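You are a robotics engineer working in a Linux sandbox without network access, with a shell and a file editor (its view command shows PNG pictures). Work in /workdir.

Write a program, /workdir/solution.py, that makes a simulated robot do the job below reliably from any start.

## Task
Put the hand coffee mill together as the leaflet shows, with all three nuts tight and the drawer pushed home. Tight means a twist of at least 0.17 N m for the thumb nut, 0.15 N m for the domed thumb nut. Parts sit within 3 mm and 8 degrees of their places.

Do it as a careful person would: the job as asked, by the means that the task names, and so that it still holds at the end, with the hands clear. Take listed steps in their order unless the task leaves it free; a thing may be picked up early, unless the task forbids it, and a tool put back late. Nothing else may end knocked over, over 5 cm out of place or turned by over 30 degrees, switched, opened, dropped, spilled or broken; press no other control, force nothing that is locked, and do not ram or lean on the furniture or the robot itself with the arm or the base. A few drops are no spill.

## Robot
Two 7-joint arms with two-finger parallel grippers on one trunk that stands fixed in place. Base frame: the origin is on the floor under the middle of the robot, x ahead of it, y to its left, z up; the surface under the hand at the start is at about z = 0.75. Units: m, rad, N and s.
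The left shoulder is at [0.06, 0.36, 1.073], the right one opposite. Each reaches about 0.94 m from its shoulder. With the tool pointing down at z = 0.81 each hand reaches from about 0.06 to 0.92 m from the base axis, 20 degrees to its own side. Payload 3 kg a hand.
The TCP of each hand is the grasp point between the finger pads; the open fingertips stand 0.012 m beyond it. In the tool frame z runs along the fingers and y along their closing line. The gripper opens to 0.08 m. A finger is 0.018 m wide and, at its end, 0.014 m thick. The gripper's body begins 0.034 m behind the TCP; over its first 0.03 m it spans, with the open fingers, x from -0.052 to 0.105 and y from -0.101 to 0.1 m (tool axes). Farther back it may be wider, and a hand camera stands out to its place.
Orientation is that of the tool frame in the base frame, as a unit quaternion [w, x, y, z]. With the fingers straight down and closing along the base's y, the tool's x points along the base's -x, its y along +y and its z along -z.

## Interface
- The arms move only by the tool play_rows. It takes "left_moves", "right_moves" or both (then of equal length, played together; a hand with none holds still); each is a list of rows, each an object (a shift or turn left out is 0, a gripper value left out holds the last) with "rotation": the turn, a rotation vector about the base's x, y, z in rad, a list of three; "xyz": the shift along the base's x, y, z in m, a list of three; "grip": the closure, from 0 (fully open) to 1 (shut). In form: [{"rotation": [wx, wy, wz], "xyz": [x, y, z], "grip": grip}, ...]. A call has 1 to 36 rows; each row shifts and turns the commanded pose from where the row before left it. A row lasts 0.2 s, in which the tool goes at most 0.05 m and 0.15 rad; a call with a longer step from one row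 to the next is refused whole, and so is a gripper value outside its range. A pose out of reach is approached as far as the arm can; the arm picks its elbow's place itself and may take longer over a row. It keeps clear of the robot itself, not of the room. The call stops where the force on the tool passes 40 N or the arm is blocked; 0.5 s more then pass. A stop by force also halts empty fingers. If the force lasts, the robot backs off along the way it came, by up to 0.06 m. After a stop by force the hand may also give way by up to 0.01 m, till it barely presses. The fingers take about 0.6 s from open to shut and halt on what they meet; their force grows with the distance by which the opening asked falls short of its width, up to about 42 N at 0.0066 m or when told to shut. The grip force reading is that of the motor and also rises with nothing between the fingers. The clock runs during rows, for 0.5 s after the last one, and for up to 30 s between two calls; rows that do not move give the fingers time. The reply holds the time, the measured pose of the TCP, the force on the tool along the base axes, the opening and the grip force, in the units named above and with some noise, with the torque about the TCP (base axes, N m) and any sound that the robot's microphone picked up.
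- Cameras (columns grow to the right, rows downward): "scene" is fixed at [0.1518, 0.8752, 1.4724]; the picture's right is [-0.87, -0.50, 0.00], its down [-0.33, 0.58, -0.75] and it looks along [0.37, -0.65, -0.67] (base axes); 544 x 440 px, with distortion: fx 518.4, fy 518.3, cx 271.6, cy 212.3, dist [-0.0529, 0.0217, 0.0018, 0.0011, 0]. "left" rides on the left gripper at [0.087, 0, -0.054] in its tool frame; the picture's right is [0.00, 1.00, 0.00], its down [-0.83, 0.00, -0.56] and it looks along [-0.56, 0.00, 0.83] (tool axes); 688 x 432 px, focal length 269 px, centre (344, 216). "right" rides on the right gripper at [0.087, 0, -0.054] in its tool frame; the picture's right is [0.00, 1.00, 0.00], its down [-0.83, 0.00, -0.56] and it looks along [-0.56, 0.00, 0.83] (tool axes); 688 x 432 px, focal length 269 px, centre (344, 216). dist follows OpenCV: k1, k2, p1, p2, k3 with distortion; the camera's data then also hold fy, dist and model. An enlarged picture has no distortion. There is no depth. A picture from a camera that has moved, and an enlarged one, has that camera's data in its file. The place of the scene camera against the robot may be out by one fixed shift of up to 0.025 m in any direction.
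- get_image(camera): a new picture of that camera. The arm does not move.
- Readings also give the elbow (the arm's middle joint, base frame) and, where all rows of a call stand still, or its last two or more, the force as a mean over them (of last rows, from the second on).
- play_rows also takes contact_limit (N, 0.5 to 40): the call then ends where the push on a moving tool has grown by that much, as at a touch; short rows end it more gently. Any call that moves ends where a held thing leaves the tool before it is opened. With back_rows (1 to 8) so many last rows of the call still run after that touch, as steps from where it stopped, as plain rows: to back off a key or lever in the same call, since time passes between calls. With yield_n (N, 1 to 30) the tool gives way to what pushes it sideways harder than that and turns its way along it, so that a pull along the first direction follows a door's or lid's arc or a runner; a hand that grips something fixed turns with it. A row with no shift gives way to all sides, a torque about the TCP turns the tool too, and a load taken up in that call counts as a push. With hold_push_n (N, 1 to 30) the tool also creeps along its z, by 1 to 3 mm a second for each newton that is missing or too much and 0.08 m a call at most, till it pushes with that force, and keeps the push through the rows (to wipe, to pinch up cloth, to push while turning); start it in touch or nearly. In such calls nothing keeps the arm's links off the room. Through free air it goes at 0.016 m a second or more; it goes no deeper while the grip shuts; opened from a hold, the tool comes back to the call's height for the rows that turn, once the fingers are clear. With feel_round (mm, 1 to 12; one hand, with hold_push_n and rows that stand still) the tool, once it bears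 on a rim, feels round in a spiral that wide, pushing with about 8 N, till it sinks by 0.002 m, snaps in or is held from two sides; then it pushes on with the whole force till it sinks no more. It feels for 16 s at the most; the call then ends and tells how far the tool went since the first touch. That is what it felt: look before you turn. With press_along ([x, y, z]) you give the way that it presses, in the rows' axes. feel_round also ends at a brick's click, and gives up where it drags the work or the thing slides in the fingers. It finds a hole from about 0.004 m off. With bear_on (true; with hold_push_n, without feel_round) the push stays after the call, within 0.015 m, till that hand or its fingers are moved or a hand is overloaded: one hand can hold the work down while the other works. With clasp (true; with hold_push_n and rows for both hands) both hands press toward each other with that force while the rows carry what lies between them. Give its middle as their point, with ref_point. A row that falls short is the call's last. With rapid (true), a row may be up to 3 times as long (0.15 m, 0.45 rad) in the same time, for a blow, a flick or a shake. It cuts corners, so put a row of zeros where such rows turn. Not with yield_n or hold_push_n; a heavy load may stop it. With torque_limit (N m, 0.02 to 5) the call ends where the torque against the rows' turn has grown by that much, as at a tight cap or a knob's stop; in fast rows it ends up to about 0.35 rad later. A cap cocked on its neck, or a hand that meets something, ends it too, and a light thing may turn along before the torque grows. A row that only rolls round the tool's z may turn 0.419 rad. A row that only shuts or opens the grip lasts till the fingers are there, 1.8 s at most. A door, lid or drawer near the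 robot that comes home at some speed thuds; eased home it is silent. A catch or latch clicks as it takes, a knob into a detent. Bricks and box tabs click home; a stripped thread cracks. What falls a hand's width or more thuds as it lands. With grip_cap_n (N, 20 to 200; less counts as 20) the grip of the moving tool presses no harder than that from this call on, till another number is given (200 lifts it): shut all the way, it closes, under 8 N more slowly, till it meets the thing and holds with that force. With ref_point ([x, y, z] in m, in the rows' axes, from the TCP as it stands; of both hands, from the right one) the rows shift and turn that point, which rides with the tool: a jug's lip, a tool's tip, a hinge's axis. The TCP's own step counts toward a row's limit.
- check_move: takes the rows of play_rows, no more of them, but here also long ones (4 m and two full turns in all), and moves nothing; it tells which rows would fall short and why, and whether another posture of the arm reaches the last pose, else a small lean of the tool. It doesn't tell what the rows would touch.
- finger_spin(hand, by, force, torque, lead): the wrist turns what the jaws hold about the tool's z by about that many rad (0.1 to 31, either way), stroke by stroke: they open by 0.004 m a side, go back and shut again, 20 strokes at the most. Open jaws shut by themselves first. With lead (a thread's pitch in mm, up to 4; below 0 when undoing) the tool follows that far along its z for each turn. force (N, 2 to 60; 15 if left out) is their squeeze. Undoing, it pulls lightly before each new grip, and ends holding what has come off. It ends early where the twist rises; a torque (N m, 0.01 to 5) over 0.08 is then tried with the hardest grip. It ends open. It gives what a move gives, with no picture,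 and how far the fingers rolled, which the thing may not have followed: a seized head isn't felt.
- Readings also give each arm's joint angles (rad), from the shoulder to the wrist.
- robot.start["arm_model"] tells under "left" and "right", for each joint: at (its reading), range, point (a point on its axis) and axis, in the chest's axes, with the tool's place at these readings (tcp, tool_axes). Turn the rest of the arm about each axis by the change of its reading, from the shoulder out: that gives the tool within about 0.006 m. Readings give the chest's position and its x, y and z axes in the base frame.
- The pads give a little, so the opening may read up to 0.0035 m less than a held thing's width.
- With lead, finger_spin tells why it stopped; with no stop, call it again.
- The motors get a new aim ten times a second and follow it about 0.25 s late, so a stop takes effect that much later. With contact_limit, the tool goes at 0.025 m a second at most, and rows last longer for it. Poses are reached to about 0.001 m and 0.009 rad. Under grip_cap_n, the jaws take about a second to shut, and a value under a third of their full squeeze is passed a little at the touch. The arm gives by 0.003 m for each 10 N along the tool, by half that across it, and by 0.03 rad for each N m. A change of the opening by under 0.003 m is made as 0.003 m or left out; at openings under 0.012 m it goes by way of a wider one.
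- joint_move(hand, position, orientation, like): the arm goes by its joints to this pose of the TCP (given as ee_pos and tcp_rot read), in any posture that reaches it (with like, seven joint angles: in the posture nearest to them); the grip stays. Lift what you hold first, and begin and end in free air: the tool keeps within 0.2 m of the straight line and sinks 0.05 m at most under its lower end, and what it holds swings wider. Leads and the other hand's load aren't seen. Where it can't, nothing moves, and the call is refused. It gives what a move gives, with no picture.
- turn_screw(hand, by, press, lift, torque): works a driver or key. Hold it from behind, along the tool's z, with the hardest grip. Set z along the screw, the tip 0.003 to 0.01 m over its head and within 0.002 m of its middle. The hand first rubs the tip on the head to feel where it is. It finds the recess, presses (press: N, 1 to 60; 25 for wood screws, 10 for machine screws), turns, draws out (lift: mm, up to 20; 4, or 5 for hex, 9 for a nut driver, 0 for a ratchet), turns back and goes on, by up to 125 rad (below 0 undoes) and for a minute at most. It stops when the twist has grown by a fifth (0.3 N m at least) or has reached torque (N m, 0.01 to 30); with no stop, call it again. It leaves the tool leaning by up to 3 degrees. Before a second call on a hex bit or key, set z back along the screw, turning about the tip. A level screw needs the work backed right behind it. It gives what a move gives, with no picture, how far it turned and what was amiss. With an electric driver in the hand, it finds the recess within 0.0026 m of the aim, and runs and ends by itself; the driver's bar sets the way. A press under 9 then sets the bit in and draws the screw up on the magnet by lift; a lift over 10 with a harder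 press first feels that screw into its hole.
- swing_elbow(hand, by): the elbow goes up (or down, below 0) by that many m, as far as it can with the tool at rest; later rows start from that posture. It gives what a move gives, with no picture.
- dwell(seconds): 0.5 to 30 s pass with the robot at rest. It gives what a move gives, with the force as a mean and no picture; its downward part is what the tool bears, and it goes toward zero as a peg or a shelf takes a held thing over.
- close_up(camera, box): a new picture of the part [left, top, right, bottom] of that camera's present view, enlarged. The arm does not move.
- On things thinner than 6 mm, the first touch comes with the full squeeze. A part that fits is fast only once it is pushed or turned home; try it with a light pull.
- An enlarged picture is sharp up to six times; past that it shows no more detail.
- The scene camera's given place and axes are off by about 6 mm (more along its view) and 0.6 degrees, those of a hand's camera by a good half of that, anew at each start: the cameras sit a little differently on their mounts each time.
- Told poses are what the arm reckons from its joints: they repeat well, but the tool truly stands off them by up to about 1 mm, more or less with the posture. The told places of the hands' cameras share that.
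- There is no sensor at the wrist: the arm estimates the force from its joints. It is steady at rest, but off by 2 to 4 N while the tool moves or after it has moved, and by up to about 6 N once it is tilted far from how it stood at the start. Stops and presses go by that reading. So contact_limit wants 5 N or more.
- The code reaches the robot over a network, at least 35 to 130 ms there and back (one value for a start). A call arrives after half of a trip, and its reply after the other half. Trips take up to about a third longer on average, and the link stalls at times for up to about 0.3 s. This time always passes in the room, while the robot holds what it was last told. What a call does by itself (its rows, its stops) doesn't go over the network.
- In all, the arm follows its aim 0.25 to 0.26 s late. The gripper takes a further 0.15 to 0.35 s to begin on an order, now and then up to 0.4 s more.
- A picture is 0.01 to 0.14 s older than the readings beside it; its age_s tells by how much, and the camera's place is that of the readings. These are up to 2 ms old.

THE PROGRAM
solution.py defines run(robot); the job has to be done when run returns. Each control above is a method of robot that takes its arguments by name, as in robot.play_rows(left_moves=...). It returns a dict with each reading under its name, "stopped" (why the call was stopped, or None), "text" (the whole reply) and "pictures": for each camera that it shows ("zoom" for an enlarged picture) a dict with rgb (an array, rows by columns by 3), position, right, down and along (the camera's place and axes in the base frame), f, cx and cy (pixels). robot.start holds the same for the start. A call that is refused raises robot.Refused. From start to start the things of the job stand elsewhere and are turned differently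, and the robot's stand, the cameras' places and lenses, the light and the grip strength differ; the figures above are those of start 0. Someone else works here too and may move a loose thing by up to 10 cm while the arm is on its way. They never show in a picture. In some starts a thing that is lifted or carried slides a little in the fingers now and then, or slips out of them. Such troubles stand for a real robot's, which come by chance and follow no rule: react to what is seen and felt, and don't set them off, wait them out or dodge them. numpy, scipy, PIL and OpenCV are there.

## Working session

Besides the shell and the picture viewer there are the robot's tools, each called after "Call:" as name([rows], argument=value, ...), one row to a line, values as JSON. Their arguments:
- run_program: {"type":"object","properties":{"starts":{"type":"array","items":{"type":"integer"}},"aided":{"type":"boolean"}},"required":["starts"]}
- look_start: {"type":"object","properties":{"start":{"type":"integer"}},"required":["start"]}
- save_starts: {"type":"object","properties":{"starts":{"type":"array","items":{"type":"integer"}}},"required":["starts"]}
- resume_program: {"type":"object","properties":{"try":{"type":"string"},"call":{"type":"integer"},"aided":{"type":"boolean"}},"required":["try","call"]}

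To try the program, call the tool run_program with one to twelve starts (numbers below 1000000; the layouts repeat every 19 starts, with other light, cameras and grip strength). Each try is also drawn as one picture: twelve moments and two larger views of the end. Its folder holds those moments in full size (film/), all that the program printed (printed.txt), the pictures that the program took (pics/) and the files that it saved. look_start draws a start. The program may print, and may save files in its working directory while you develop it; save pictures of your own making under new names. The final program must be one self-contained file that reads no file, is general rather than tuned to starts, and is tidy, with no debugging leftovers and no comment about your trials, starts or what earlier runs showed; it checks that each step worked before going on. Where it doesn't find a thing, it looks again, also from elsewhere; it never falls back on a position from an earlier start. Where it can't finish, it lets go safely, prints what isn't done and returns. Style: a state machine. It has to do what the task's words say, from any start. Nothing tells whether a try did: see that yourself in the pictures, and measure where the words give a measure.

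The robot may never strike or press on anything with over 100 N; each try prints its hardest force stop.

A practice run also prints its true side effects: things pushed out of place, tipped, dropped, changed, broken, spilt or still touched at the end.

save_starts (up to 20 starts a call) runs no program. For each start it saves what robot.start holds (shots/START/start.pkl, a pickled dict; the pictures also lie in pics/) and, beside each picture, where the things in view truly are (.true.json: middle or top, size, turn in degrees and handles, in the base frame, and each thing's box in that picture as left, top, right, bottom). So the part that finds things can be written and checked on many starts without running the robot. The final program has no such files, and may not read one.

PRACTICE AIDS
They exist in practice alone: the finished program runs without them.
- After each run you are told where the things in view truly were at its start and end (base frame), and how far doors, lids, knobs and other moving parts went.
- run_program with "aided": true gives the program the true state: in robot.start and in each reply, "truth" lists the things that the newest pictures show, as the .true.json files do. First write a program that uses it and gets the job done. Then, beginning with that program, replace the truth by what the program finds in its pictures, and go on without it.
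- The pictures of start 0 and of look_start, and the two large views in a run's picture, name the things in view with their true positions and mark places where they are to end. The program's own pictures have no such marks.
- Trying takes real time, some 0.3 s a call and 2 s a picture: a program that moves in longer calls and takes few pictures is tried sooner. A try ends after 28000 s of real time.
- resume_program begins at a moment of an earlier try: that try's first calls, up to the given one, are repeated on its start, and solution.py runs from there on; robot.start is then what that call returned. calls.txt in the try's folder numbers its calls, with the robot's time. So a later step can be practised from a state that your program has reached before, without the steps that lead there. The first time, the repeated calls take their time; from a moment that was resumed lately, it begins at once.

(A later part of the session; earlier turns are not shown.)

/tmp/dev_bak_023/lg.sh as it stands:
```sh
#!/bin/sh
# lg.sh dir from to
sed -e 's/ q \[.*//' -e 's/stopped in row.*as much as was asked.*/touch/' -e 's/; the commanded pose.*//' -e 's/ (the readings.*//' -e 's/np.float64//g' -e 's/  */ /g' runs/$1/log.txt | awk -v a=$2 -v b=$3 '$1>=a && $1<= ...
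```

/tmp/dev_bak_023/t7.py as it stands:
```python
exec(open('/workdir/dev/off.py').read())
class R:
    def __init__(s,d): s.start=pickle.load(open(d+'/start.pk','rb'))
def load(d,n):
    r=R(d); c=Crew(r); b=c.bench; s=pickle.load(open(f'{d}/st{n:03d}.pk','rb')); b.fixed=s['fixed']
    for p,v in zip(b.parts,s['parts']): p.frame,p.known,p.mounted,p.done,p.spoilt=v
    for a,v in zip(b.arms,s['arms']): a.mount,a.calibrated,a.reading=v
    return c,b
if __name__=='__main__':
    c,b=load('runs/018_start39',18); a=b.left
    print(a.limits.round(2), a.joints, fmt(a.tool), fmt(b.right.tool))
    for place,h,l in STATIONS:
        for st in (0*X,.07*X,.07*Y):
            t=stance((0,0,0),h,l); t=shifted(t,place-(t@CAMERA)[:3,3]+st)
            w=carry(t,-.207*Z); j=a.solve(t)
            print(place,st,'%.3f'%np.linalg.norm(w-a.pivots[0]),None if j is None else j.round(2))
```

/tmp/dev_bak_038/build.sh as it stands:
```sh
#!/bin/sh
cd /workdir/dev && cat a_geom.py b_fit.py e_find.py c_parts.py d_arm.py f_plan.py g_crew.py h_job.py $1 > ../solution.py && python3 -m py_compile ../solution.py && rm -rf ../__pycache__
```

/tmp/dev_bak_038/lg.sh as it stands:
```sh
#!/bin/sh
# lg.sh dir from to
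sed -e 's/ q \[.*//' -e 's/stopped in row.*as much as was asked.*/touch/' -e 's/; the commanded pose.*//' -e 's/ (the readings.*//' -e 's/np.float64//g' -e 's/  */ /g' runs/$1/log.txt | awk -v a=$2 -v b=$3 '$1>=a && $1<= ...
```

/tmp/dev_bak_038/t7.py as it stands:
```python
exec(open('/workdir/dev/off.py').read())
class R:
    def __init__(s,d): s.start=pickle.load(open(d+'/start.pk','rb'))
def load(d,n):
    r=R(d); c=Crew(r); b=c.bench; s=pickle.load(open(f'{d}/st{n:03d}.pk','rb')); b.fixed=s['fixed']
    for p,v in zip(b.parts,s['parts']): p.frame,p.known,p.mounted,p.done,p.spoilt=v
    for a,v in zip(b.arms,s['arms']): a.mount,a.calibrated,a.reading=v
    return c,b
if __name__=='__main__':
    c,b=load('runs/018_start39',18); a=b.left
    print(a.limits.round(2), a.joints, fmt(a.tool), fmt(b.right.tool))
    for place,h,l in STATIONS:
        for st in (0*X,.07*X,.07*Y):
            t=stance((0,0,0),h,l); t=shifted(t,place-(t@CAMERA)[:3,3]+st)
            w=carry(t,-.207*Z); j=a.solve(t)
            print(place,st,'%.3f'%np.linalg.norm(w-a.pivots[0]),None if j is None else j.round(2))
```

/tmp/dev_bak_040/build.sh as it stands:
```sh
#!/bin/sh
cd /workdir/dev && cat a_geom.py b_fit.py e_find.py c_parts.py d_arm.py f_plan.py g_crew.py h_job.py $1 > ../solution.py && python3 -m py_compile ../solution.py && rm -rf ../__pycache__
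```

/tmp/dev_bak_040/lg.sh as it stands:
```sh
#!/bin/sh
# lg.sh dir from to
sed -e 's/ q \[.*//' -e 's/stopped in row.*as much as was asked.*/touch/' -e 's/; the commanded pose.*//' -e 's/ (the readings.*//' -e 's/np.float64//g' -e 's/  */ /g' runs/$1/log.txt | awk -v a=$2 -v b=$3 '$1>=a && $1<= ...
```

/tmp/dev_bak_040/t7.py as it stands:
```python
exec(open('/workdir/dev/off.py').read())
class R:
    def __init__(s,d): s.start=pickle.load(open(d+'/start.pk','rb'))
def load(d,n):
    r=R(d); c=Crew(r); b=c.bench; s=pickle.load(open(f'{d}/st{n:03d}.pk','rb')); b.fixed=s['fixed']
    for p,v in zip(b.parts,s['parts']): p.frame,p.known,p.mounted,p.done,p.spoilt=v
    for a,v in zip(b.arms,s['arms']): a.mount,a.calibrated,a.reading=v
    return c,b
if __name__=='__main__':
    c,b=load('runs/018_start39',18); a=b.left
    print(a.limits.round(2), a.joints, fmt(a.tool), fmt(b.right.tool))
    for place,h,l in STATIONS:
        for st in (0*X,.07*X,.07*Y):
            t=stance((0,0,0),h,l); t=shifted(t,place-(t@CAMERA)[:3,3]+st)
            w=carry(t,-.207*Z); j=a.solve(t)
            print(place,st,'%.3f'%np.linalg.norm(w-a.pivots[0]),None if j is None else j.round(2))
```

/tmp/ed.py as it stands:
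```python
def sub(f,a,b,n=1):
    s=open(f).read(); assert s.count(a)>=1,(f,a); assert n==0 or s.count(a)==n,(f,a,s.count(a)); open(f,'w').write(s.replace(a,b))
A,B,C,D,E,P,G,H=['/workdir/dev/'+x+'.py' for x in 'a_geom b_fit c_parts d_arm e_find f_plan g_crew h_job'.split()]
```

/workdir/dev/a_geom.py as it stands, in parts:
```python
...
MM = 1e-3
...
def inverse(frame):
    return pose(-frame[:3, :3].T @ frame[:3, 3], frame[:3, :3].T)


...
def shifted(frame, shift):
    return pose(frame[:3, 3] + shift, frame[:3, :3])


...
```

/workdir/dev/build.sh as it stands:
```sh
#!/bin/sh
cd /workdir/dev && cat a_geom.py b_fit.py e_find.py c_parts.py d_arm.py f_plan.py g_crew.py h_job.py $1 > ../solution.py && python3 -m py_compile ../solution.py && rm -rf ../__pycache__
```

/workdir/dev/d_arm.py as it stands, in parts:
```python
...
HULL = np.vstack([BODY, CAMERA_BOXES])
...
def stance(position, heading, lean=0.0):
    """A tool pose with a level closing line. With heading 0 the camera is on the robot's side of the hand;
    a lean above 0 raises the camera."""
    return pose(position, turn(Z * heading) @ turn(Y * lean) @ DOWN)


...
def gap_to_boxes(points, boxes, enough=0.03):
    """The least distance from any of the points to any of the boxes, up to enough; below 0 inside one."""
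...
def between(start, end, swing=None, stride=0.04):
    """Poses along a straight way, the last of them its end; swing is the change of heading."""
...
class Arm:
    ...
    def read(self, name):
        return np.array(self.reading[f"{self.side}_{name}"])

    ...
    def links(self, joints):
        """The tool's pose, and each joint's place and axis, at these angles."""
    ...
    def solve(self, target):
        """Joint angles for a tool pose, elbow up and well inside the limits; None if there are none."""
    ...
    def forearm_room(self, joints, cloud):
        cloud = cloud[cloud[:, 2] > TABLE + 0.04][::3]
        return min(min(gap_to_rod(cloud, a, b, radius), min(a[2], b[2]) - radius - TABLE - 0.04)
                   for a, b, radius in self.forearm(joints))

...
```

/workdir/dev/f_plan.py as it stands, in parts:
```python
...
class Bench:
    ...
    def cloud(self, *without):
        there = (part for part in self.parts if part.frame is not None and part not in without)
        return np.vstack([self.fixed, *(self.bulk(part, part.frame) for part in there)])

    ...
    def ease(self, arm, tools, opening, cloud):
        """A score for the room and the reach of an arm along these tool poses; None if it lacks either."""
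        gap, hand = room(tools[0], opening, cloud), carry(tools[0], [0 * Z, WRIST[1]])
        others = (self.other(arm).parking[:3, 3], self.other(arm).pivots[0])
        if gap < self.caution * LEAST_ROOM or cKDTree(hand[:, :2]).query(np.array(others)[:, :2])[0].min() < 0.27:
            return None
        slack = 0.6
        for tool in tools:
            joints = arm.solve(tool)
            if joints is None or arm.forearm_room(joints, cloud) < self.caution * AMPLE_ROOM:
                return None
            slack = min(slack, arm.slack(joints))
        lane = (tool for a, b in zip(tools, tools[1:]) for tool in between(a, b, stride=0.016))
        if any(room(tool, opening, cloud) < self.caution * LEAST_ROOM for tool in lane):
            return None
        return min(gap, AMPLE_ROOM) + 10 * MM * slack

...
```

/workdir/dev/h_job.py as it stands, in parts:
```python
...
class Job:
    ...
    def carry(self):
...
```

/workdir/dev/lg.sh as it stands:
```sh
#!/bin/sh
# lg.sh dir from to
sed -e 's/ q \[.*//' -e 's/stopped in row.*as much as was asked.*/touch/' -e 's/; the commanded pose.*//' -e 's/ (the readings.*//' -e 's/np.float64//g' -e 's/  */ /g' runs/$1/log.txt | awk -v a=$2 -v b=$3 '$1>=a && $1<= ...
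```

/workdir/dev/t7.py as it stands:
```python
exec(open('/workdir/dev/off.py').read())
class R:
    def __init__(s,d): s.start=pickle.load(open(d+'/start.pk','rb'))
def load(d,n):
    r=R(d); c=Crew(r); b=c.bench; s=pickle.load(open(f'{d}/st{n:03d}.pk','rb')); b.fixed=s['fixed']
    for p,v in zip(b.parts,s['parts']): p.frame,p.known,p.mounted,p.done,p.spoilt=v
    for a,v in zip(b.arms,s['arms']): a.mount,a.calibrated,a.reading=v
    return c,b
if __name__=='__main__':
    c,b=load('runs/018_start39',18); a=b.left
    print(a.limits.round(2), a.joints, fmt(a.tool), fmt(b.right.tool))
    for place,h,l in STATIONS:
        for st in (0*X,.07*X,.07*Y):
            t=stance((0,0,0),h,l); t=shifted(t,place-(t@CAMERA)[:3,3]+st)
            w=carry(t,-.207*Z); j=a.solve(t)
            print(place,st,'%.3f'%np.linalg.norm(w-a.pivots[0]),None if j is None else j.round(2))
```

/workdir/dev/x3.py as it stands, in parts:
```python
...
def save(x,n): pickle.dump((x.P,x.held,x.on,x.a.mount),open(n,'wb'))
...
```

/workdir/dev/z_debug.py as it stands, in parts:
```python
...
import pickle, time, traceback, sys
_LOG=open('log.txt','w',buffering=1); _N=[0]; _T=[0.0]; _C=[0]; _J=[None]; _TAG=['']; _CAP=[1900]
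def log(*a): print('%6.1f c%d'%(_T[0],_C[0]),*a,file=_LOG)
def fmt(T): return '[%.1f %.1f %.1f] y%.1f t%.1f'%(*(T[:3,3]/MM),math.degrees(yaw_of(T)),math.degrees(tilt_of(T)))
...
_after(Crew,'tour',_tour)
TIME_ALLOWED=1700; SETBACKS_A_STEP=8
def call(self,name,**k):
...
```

```bash
cd /workdir && grep " c560 " runs/042_start207/log.txt | cut -c1-600; sh dev/lg.sh 042_start207 1506 1700 200 | head -70; ls runs/042_start207/film | head -20
```

```text
1307.8 c560    call play_rows 32.6s stopped in row 31 (left hand): the force on the tool passed its limit at 40 N (the readings are from after the stop); the commanded pose is now the measured one  q [-0.65, 0.37, 0.33, 2.33, 1.4, 0.75, 0.61]
1307.8 c560    travel: the left arm was stopped: stopped in row 31 (left hand): the force on the tool passed its limit at 40 N (the readings are from after the stop); the commanded pose is now the measured one from [546.8 461.7 897.2] y136.7 t179.4 h-0.76 [-0.55, 0.15, 0.34, 2.4, -0.09, 0.61, -0.89] to [577.1 432.3 817.1] y-54.3 t128.4 h2.19 now [575.8 433.1 846.9] y-54.5 t128.6
1307.8 c560   SETBACK the left arm was stopped: stopped in row 31 (left hand): the force on the tool passed its limit at 40 N (the readings are from after the stop); the commanded pose is now the measured one
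1307.8 c560 RECOVER collar
1307.8 c560 PLAN collar
1307.8 c560 SHOVE collar
1506.3 c668 fit d027 match domed met 0.71 d [ 0.2 -0.3 1.1] [ 0. -0.2 -0. ] [734.9 140.6 770.3] y0.0 t0.2
1506.3 c668 CARRY domed nut
1510.6 c669 SEAT domed nut
1510.6 c670 fit d028 match domed met 0.76 d [-0.1 -0.3 0.2] [ 0.3 -0.1 0. ] rel [0.1 -0.4 176.8] y0.2 t0.3
1510.6 c671 fit d029 sight_case case met 0.72 d [ 0.3 -0.1 0.1] [ 0. -0. 0.1] [642.8 353.1 750.6] y-55.4 t0.0
1510.6 c672 square d030 [0.76, 0.76, 0.76, 0.76] False [-0.6 -0.2 154.7] y42.7 t0.0
1515.1 c676 feel short 2.0 F [0.6, -0.4, 4.6] side [0.6 0.4 2. ]
1516.7 c677 grip 34.2 0.1
1518.6 c679 CHECK domed nut
1518.6 c680 fit d031 sight_case case met 0.69 d [-0. -0.1 -0. ] [ 0. 0. -0.1] [642.8 353.1 750.6] y-55.6 t0.0
1518.6 c681 fit d032 match domed met 0.73 d [0.2 0.3 0.4] [-0.1 0.6 -0. ] rel [-0.1 0.4 166.4] y0.2 t0.6
1518.6 c681 PLAN domed nut
1518.6 c681 TIGHTEN domed nut
1524.1 c683 call swing_elbow 1.3s None 
1536.2 c687 fit d033 sight_case case met 0.87 d [-0. 0.5 -0.8] [0. 0. 0.1] [642.8 353.6 749.8] y-55.5 t0.0
1536.2 c688 fit d034 match domed met 0.69 d [ 0.5 0. -0.1] [ 0.1 0.4 -0. ] rel [0.3 0.4 166.4] y55.5 t0.4
1539.0 c690 feel short -0.0 F [0.5, 0.0, 1.1] side [-0. 0.6 -0. ]
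1553.0 c695 fit d035 sight_case case met 0.85 d [-0.1 -0.6 0.6] [-0. -0. -0.2] [642.7 353.0 750.5] y-55.7 t0.0
1553.0 c696 fit d036 match domed met 0.72 d [-0.4 -0.6 0.2] [ 0.7 -0.2 0. ] rel [0.3 -0.6 166.6] y55.7 t0.8
1567.2 c701 fit d037 sight_case case met 0.87 d [0.1 0.3 0.2] [-0. -0. -0.] [642.8 353.3 750.6] y-55.7 t0.0
1567.2 c702 fit d038 match domed met 0.60 d [-1. -0.2 1.2] [-0.2 -0.3 -0. ] rel [-0.4 -1.0 167.8] y55.7 t0.3
1581.6 c707 fit d039 sight_case case met 0.87 d [-0.1 -0.3 -0.2] [ 0. -0. 0.] [642.7 352.9 750.5] y-55.6 t0.0
1581.6 c708 fit d040 match domed met 0.50 d [-1. 0.1 0.1] [-0.1 -0.5 -0. ] rel [-0.6 -0.7 167.9] y55.6 t0.5
1581.6 c708 fit d041 match domed met 0.80 d [-1.8 -2.1 -2.5] [ 1.7 -0.9 0. ] rel [0.7 -2.7 165.3] y55.6 t1.9
1596.0 c713 fit d042 sight_case case met 0.87 d [-0.2 -0.1 0.1] [-0. -0. 0.] [642.5 352.9 750.6] y-55.6 t0.0
1596.0 c714 fit d043 match domed met 0.53 d [-0.8 0. 2. ] [-0.2 -0.5 -0. ] rel [-0.5 -0.7 167.3] y55.6 t0.5
1596.0 c714 fit d044 match domed met 0.78 d [-1.6 -2.2 -0.7] [ 1.9 -0.8 -0. ] rel [0.9 -2.6 164.6] y55.6 t2.0
1610.4 c719 fit d045 sight_case case met 0.88 d [ 0.1 0.2 -0. ] [ 0. -0. 0.] [642.6 353.1 750.6] y-55.6 t0.0
1610.4 c720 fit d046 match domed met 0.45 d [-0.8 0.1 2.5] [-0. -0.5 0. ] rel [-0.5 -0.6 167.1] y55.6 t0.5
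1610.4 c720 fit d047 match domed met 0.76 d [-1.9 -2.5 -0.4] [ 2. -1.1 -0. ] rel [1.0 -3.0 164.3] y55.6 t2.3
1624.3 c725 fit d048 sight_case case met 0.86 d [-0. -0.2 0.2] [-0. -0. 0.1] [642.6 352.9 750.7] y-55.5 t0.0
1624.3 c726 fit d049 match domed met 0.33 d [-0.5 0. 2.1] [-0. -0.5 -0. ] rel [-0.3 -0.4 166.3] y55.5 t0.5
1624.3 c726 fit d050 match domed met 0.77 d [-2.2 -2.4 -0.7] [ 2. -1.1 0. ] rel [0.7 -3.2 163.6] y55.5 t2.2
1638.4 c731 fit d051 sight_case case met 0.86 d [-0. 0.3 0. ] [ 0. -0. -0.2] [642.5 353.3 750.7] y-55.7 t0.0
1638.4 c732 fit d052 match domed met 0.37 d [-0.2 -0. 2.3] [ 0. -0.1 0. ] rel [-0.1 -0.1 165.9] y55.7 t0.1
1638.4 c732 fit d053 match domed met 0.45 d [-0.9 -0.1 1.6] [ 0.5 -2.6 0.2] rel [-0.4 -0.8 165.2] y55.8 t2.6
1638.4 c732 SETBACK the domed nut is not on its thread
1638.4 c732 RECOVER domed nut
1641.9 c734 PLAN domed nut
1641.9 c734 LEAVE domed nut
00_0s.png
01_39s.png
02_115s.png
03_170s.png
04_246s.png
05_363s.png
06_518s.png
07_646s.png
08_888s.png
09_1308s.png
10_1453s.png
11_1652s.png
```

View /workdir/runs/042_start207/film.png

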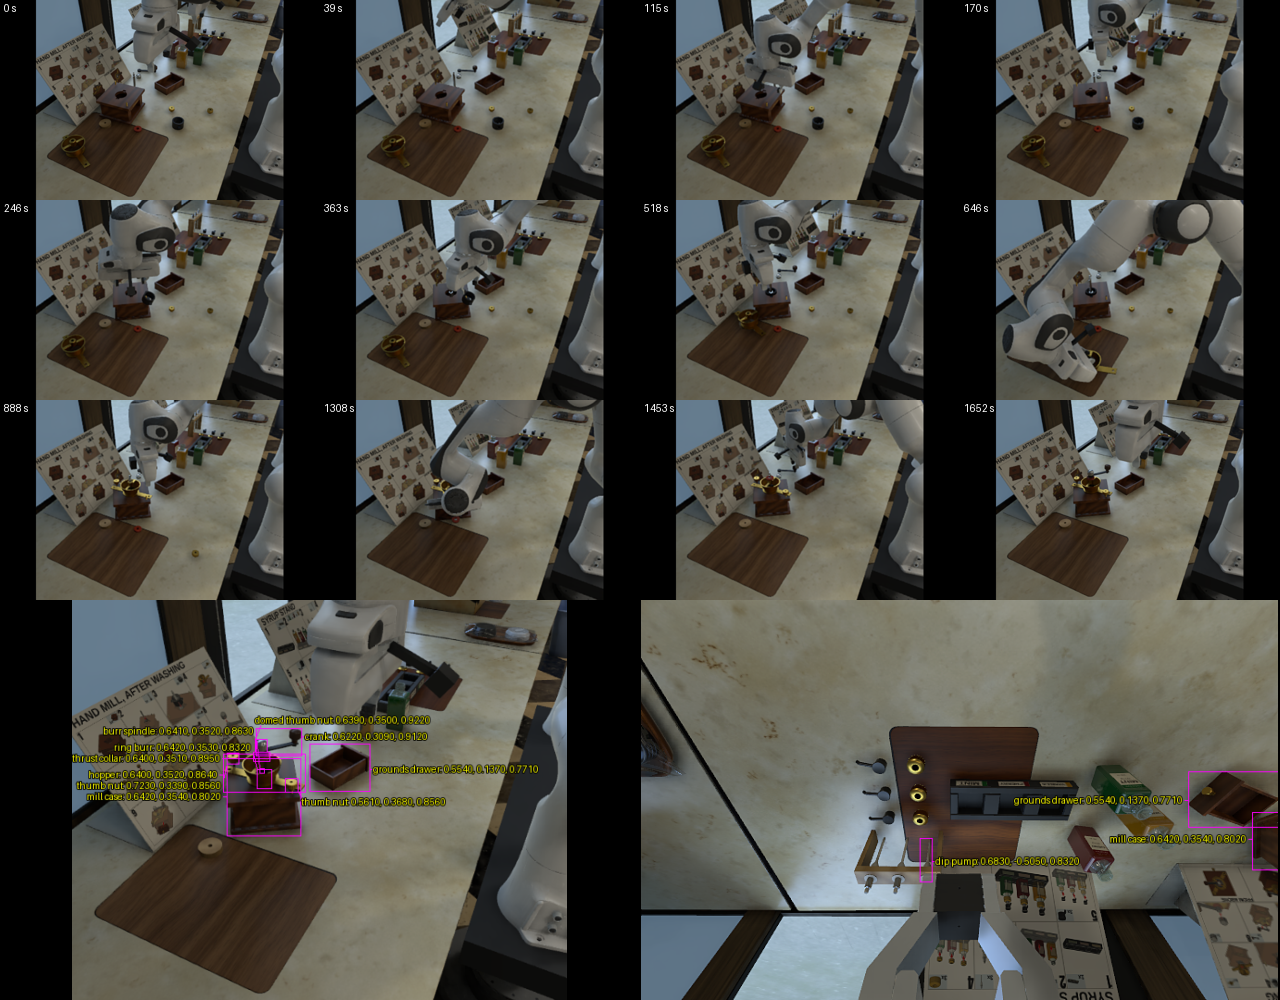

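```bash
cd /workdir && python3 -c "
from PIL import Image
im=Image.open('runs/042_start207/film/09_1308s.png'); print(im.size); im.crop((100,60,400,320)).resize((1200,1040),Image.LANCZOS).point(lambda v:255*(v/255)**.6).save('/tmp/m.png')"; cat > dev/t44.py <<'EOF'
exec(open('/workdir/dev/t7.py').read().split("if __name__")[0])
c,b=load('runs/042_start207',559); p=b.collar; a=b.left
q=np.array([-0.65, 0.37, 0.33, 2.33, 1.4, 0.75, 0.61]); t,piv,ax=a.links(q); print(fmt(t), a.limits.round(2))
for z in (847,835,817,772):
    tool=stance((.5771,.4323,z*MM),2.19,.9); j=a.solve(tool); print(z,j.round(2),'forearm %.0f'%(a.forearm_room(j,b.cloud())/MM))
    for name,cl in [('fixed',b.fixed)]+[(q.name,q.cloud) for q in b.parts if q.frame is not None and q is not p]:
        loc=carry(inverse(tool),cl); g=[gap_to_boxes(loc,HULL[i:i+1])/MM for i in range(len(HULL))]
        if min(g)<25: print('  ',name,np.round(g,1))
EOF
OMP_NUM_THREADS=1 python3 dev/t44.py; sed -n 1,14p runs/042_start207/calls.txt | cut -c1-200; grep -n "^56[0-2] " runs/042_start207/calls.txt
```

```text
(640, 400)
[577.7 434.8 849.0] yaw -54.9 tilt 128.55 [[-2.86  2.86]
 [-1.73  1.73]
 [-2.86  2.86]
 [ 0.1   3.04]
 [-2.86  2.86]
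 [-0.58  3.12]
 [-3.65  2.08]]
847 [-0.43  0.36  0.11  2.33  1.45  0.82  0.6 ] forearm 159
835 [-0.44  0.39  0.12  2.32  1.46  0.81  0.57] forearm 150
817 [-0.46  0.44  0.14  2.3   1.48  0.8   0.54] forearm 137
   second thumb nut [23.6 30.  30.  30.  30. ]
772 [-0.43  0.56  0.11  2.24  1.54  0.8   0.44] forearm 107
   fixed [15.3 30.  30.  30.  30. ]
   case [25.2 30.  30.  11.7 27.6]
   hopper [30.  30.  30.   2.1 30. ]
   second thumb nut [30.  30.  30.  20.6 30. ]
1 1.5 s play_rows
2 5.5 s play_rows
3 6.8 s swing_elbow
4 9.5 s play_rows
5 9.6 s get_image
6 11.3 s play_rows
7 11.4 s get_image
8 13.3 s play_rows
9 13.4 s get_image
10 16.7 s play_rows
11 16.8 s get_image
12 18.5 s play_rows
13 18.6 s get_image
14 20.5 s play_rows
560:560 1275.2 s play_rows
561:561 1275.3 s close_up
562:562 1307.8 s play_rows
```

View /tmp/m.png

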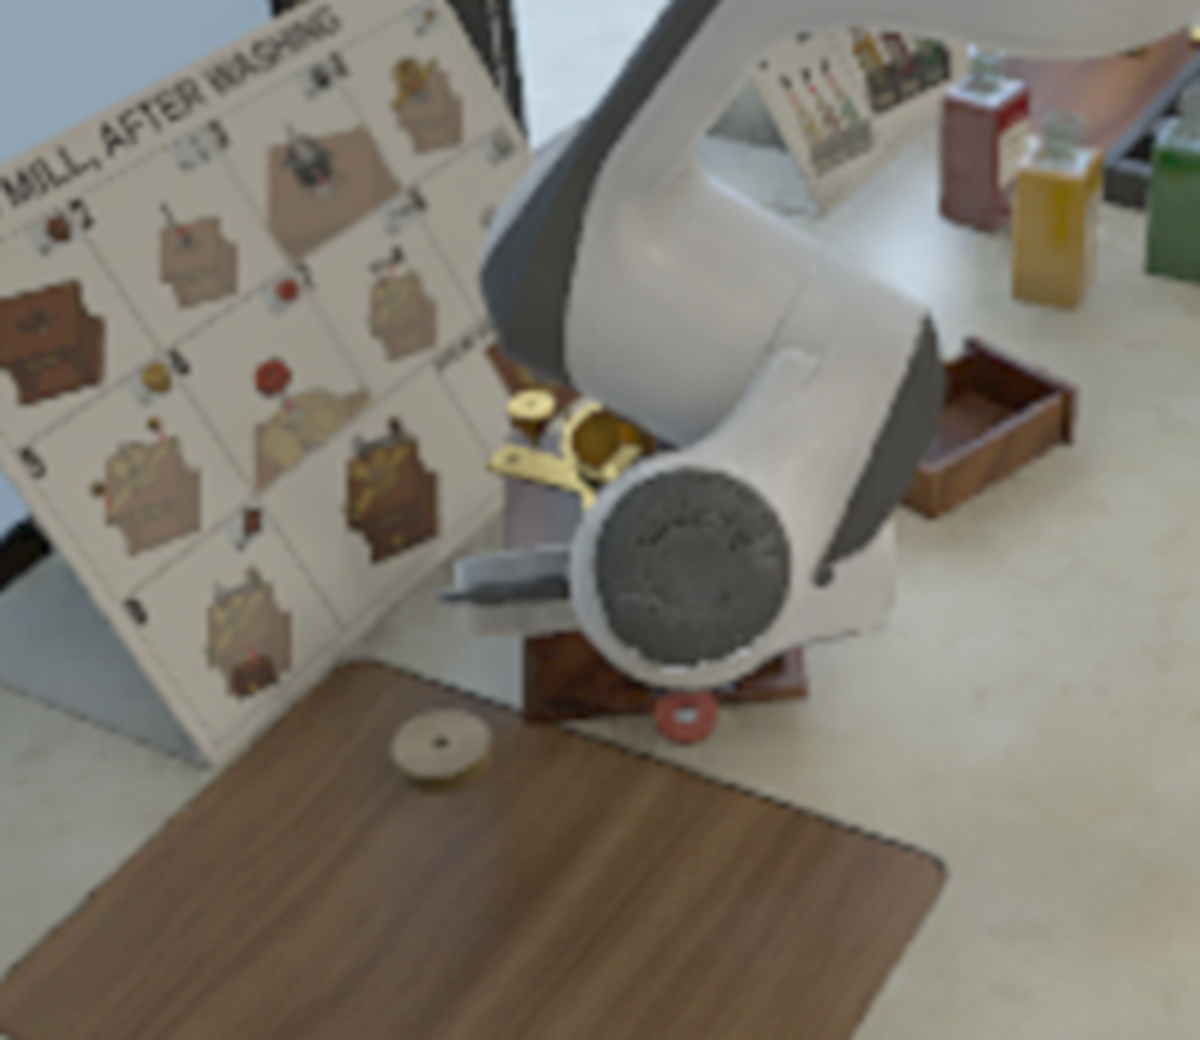

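```bash
cd /workdir && cat > /tmp/e3.py <<'EOF'
exec(open('/tmp/ed.py').read())
sub(P,'''        """A score for the room and the reach of an arm along these tool poses; None if it lacks either."""''',
'''        """A score for the room and the reach of an arm along these tool poses and up from the last of them; None
        if it lacks either."""''')
sub(P,'''        lane = (tool for a, b in zip(tools, tools[1:]) for tool in between(a, b, stride=0.016))
''','''        legs = zip(tools, [*tools[1:], shifted(tools[-1], Z * 0.064)])
        lane = (tool for leg in legs for tool in between(*leg, stride=0.0161))
''')
EOF
python3 /tmp/e3.py; cat dev/t9.py | head -30; export OMP_NUM_THREADS=1; (timeout 560 python3 dev/t9.py 0 1 2 3 4 5 6 7 8 9 > /tmp/o1 2>&1 &) ; timeout 560 python3 dev/t9.py 10 11 12 13 14 15 16 17 18 > /tmp/o2 2>&1; sleep 15; cat /tmp/o1 /tmp/o2 | cut -c1-200 | tail -60
```

```text
__name__='x'; exec(open('/workdir/dev/mock.py').read())
SETBACKS_A_STEP=1
_s=Arm.swing_to
def sw(a,t):
    import sys
    if sys._getframe(2).f_locals.get('hold'): print('  JM with load',sys._getframe(2).f_locals['hold'].part.name,a.side)
    _s(a,t)
Arm.swing_to=sw
_p=Job.plan
def plan(j):
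    r=_p(j)
    if r is State.GRASP and not j.move.fitting: print('   ',j.step.name,':',j.move.hold.arm.side,j.move.hold.part.name,fmt(j.move.hold.part.frame)[:-10],'->',fmt(j.move.goal)[:-10])
    return r
Job.plan=plan
_b=Job.bring
def bring(j,tool):
    h=j.crew.hold; d=list(islice(j.bench.detours(h,tool),1)); zs=[]; m=h.arm.robot; w=m.watch
    def watch(n,T,q): w(n,T,q); zs.append(lowest(h.part.shape,T@inverse(h.grip))-TABLE)
    m.watch=watch
    try: _b(j,tool)
    finally: m.watch=w
    if h.part.name=='drawer' or (d and h.part not in j.bench.nuts): print('    carry',h.part.name,'detour' if d else 'straight','top %.0f'%(max(zs)/MM))
Job.bring=bring
for k in map(int,sys.argv[1:]):
    try: dry(k)
    except AssertionError as e: print('ASSERT',k,e)

== 4: 785 s, 174 calls, 127 pics, 0 jm, 5 se, cpu 44 {'views left': 4, ('things', 'ring burr', 'SEAT', 'left'): 1, ('things', 'domed nut', 'TIGHTEN', 'left'): 0, 'views right': 4}
    case : left case [617.0 328.0 750.0] yaw 152.0 -> [587.0 328.0 750.0] yaw -178.0
    crank : left crank [614.4 -48.4 750.0] yaw 22.0 -> [339.4 -56.4 750.0] yaw 22.0
    carry drawer detour top 205
The mill is put together.
== 5: 794 s, 176 calls, 118 pics, 1 jm, 2 se, cpu 41 {'views left': 4, ('things', 'ring burr', 'SEAT', 'left'): 1, ('things', 'domed nut', 'TIGHTEN', 'left'): 0}
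    case : left case [637.0 263.0 750.0] yaw 174.0 -> [637.0 263.0 750.0] yaw -171.0
    drawer : left drawer [318.5 141.7 750.0] yaw -57.0 -> [404.3 122.5 750.0] yaw 33.0
    carry drawer straight top 14
    carry drawer detour top 164
The mill is put together.
== 6: 799 s, 184 calls, 118 pics, 1 jm, 9 se, cpu 46 {'views left': 4, ('things', 'ring burr', 'SEAT', 'left'): 1, ('things', 'domed nut', 'TIGHTEN', 'left'): 0}
    case : left domed nut [662.0 425.0 750.0] yaw 1.0 -> [380.0 460.0 750.0] yaw 1.0
    case : left case [664.0 305.0 750.0] yaw -91.0 -> [634.0 305.0 750.0] yaw -16.0
    first thumb nut : right crank [559.5 148.4 750.0] yaw 14.0 -> [337.5 169.4 750.0] yaw 14.0
    carry drawer straight top 76
The mill is put together.
== 7: 861 s, 205 calls, 135 pics, 1 jm, 10 se, cpu 119 {'views left': 4, ('things', 'ring burr', 'SEAT', 'left'): 1, 'views right': 4, ('things', 'domed nut', 'TIGHTEN', 'left'): 0}
    case : left case [477.0 320.0 750.0] yaw 66.0 -> [477.0 320.0 750.0] yaw 21.0
    carry drawer straight top 44
The mill is put together.
== 10: 801 s, 174 calls, 127 pics, 0 jm, 6 se, cpu 40 {'views left': 4, ('things', 'ring burr', 'SEAT', 'left'): 1, ('things', 'domed nut', 'TIGHTEN', 'left'): 0, 'views right': 4}
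    carry drawer straight top 100
The mill is put together.
== 11: 800 s, 168 calls, 129 pics, 0 jm, 8 se, cpu 27 {'views left': 4, ('things', 'ring burr', 'SEAT', 'left'): 1, ('arm', 'domed nut', 'TIGHTEN', 'left'): 12, ('things', 'domed nut', 'TIGHTEN', 'lef
    case : left case [674.0 265.0 750.0] yaw -91.0 -> [674.0 295.0 750.0] yaw -16.0
    crank : left crank [605.6 148.6 750.0] yaw -174.0 -> [483.5 144.6 750.0] yaw -174.0
    carry drawer straight top 21
The mill is put together.
== 12: 807 s, 187 calls, 131 pics, 0 jm, 8 se, cpu 55 {'views left': 4, ('things', 'ring burr', 'SEAT', 'left'): 1, ('things', 'domed nut', 'TIGHTEN', 'left'): 0, 'views right': 4}
    case : left case [662.0 209.0 750.0] yaw -88.0 -> [662.0 209.0 750.0] yaw -58.0
    carry drawer straight top 21
The mill is put together.
== 13: 887 s, 179 calls, 130 pics, 0 jm, 10 se, cpu 42 {'views left': 4, ('things', 'ring burr', 'SEAT', 'left'): 1, 'views right': 4, ('things', 'domed nut', 'TIGHTEN', 'left'): 0}
    case : left case [663.0 360.0 750.0] yaw -90.0 -> [663.0 360.0 750.0] yaw -30.0
    carry drawer straight top 28
The mill is put together.
== 14: 791 s, 171 calls, 123 pics, 1 jm, 4 se, cpu 50 {'views left': 4, ('things', 'ring burr', 'SEAT', 'left'): 1, ('things', 'domed nut', 'TIGHTEN', 'left'): 0}
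    case : left case [500.0 75.0 750.0] yaw 10.0 -> [500.0 75.0 750.0] yaw -35.0
    drawer : left drawer [760.8 58.8 750.0] yaw -156.0 -> [655.5 224.7 750.0] yaw -96.0
    carry drawer straight top 17
    carry drawer detour top 141
The mill is put together.
== 15: 808 s, 191 calls, 134 pics, 2 jm, 5 se, cpu 43 {'views left': 4, ('things', 'ring burr', 'SEAT', 'left'): 1, ('things', 'domed nut', 'TIGHTEN', 'left'): 0, 'views right': 4}
    case : left case [653.0 303.0 750.0] yaw 76.0 -> [623.0 303.0 750.0] yaw 1.0
    crank : left crank [489.3 301.6 750.0] yaw 109.0 -> [391.6 397.0 750.0] yaw 79.0
    carry drawer straight top 68
The mill is put together.
== 16: 799 s, 186 calls, 131 pics, 2 jm, 4 se, cpu 53 {'views left': 4, ('things', 'ring burr', 'SEAT', 'left'): 1, ('things', 'domed nut', 'TIGHTEN', 'left'): 0, 'views right': 4}
    case : left case [660.0 402.0 750.0] yaw -85.0 -> [600.0 372.0 750.0] yaw -55.0
    carry drawer straight top 21
The mill is put together.
== 17: 830 s, 175 calls, 130 pics, 1 jm, 3 se, cpu 47 {'views left': 4, ('things', 'ring burr', 'SEAT', 'left'): 1, ('things', 'domed nut', 'TIGHTEN', 'left'): 0, 'views right': 4}
    case : left case [696.0 193.0 750.0] yaw 180.0 -> [696.0 193.0 750.0] yaw -165.0
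    crank : right crank [798.8 -5.7 750.0] yaw -61.0 -> [438.8 158.3 750.0] yaw -61.0
    drawer : left drawer [581.8 -48.9 750.0] yaw -48.0 -> [506.8 -49.9 750.0] yaw -48.0
    carry drawer straight top 17
    carry drawer detour top 101
The mill is put together.
== 18: 856 s, 197 calls, 126 pics, 1 jm, 7 se, cpu 64 {'views left': 4, ('things', 'ring burr', 'SEAT', 'left'): 1, 'views right': 4, ('things', 'domed nut', 'TIGHTEN', 'left'): 0}
```

```bash
cd /workdir && cat /tmp/o1 /tmp/o2 | grep -c "put together"; cat /tmp/o1 /tmp/o2 | grep -v "put together\|carry\|^==\| : "; sed -i 's/_CAP=\[1900\]/_CAP=[2800]/; s/^TIME_ALLOWED=1700; SETBACKS_A_STEP=8/TIME_ALLOWED=2400/' dev/z_debug.py; cp -r dev /tmp/dev_bak_043; sh dev/build.sh z_debug.py
```

```text
17
```

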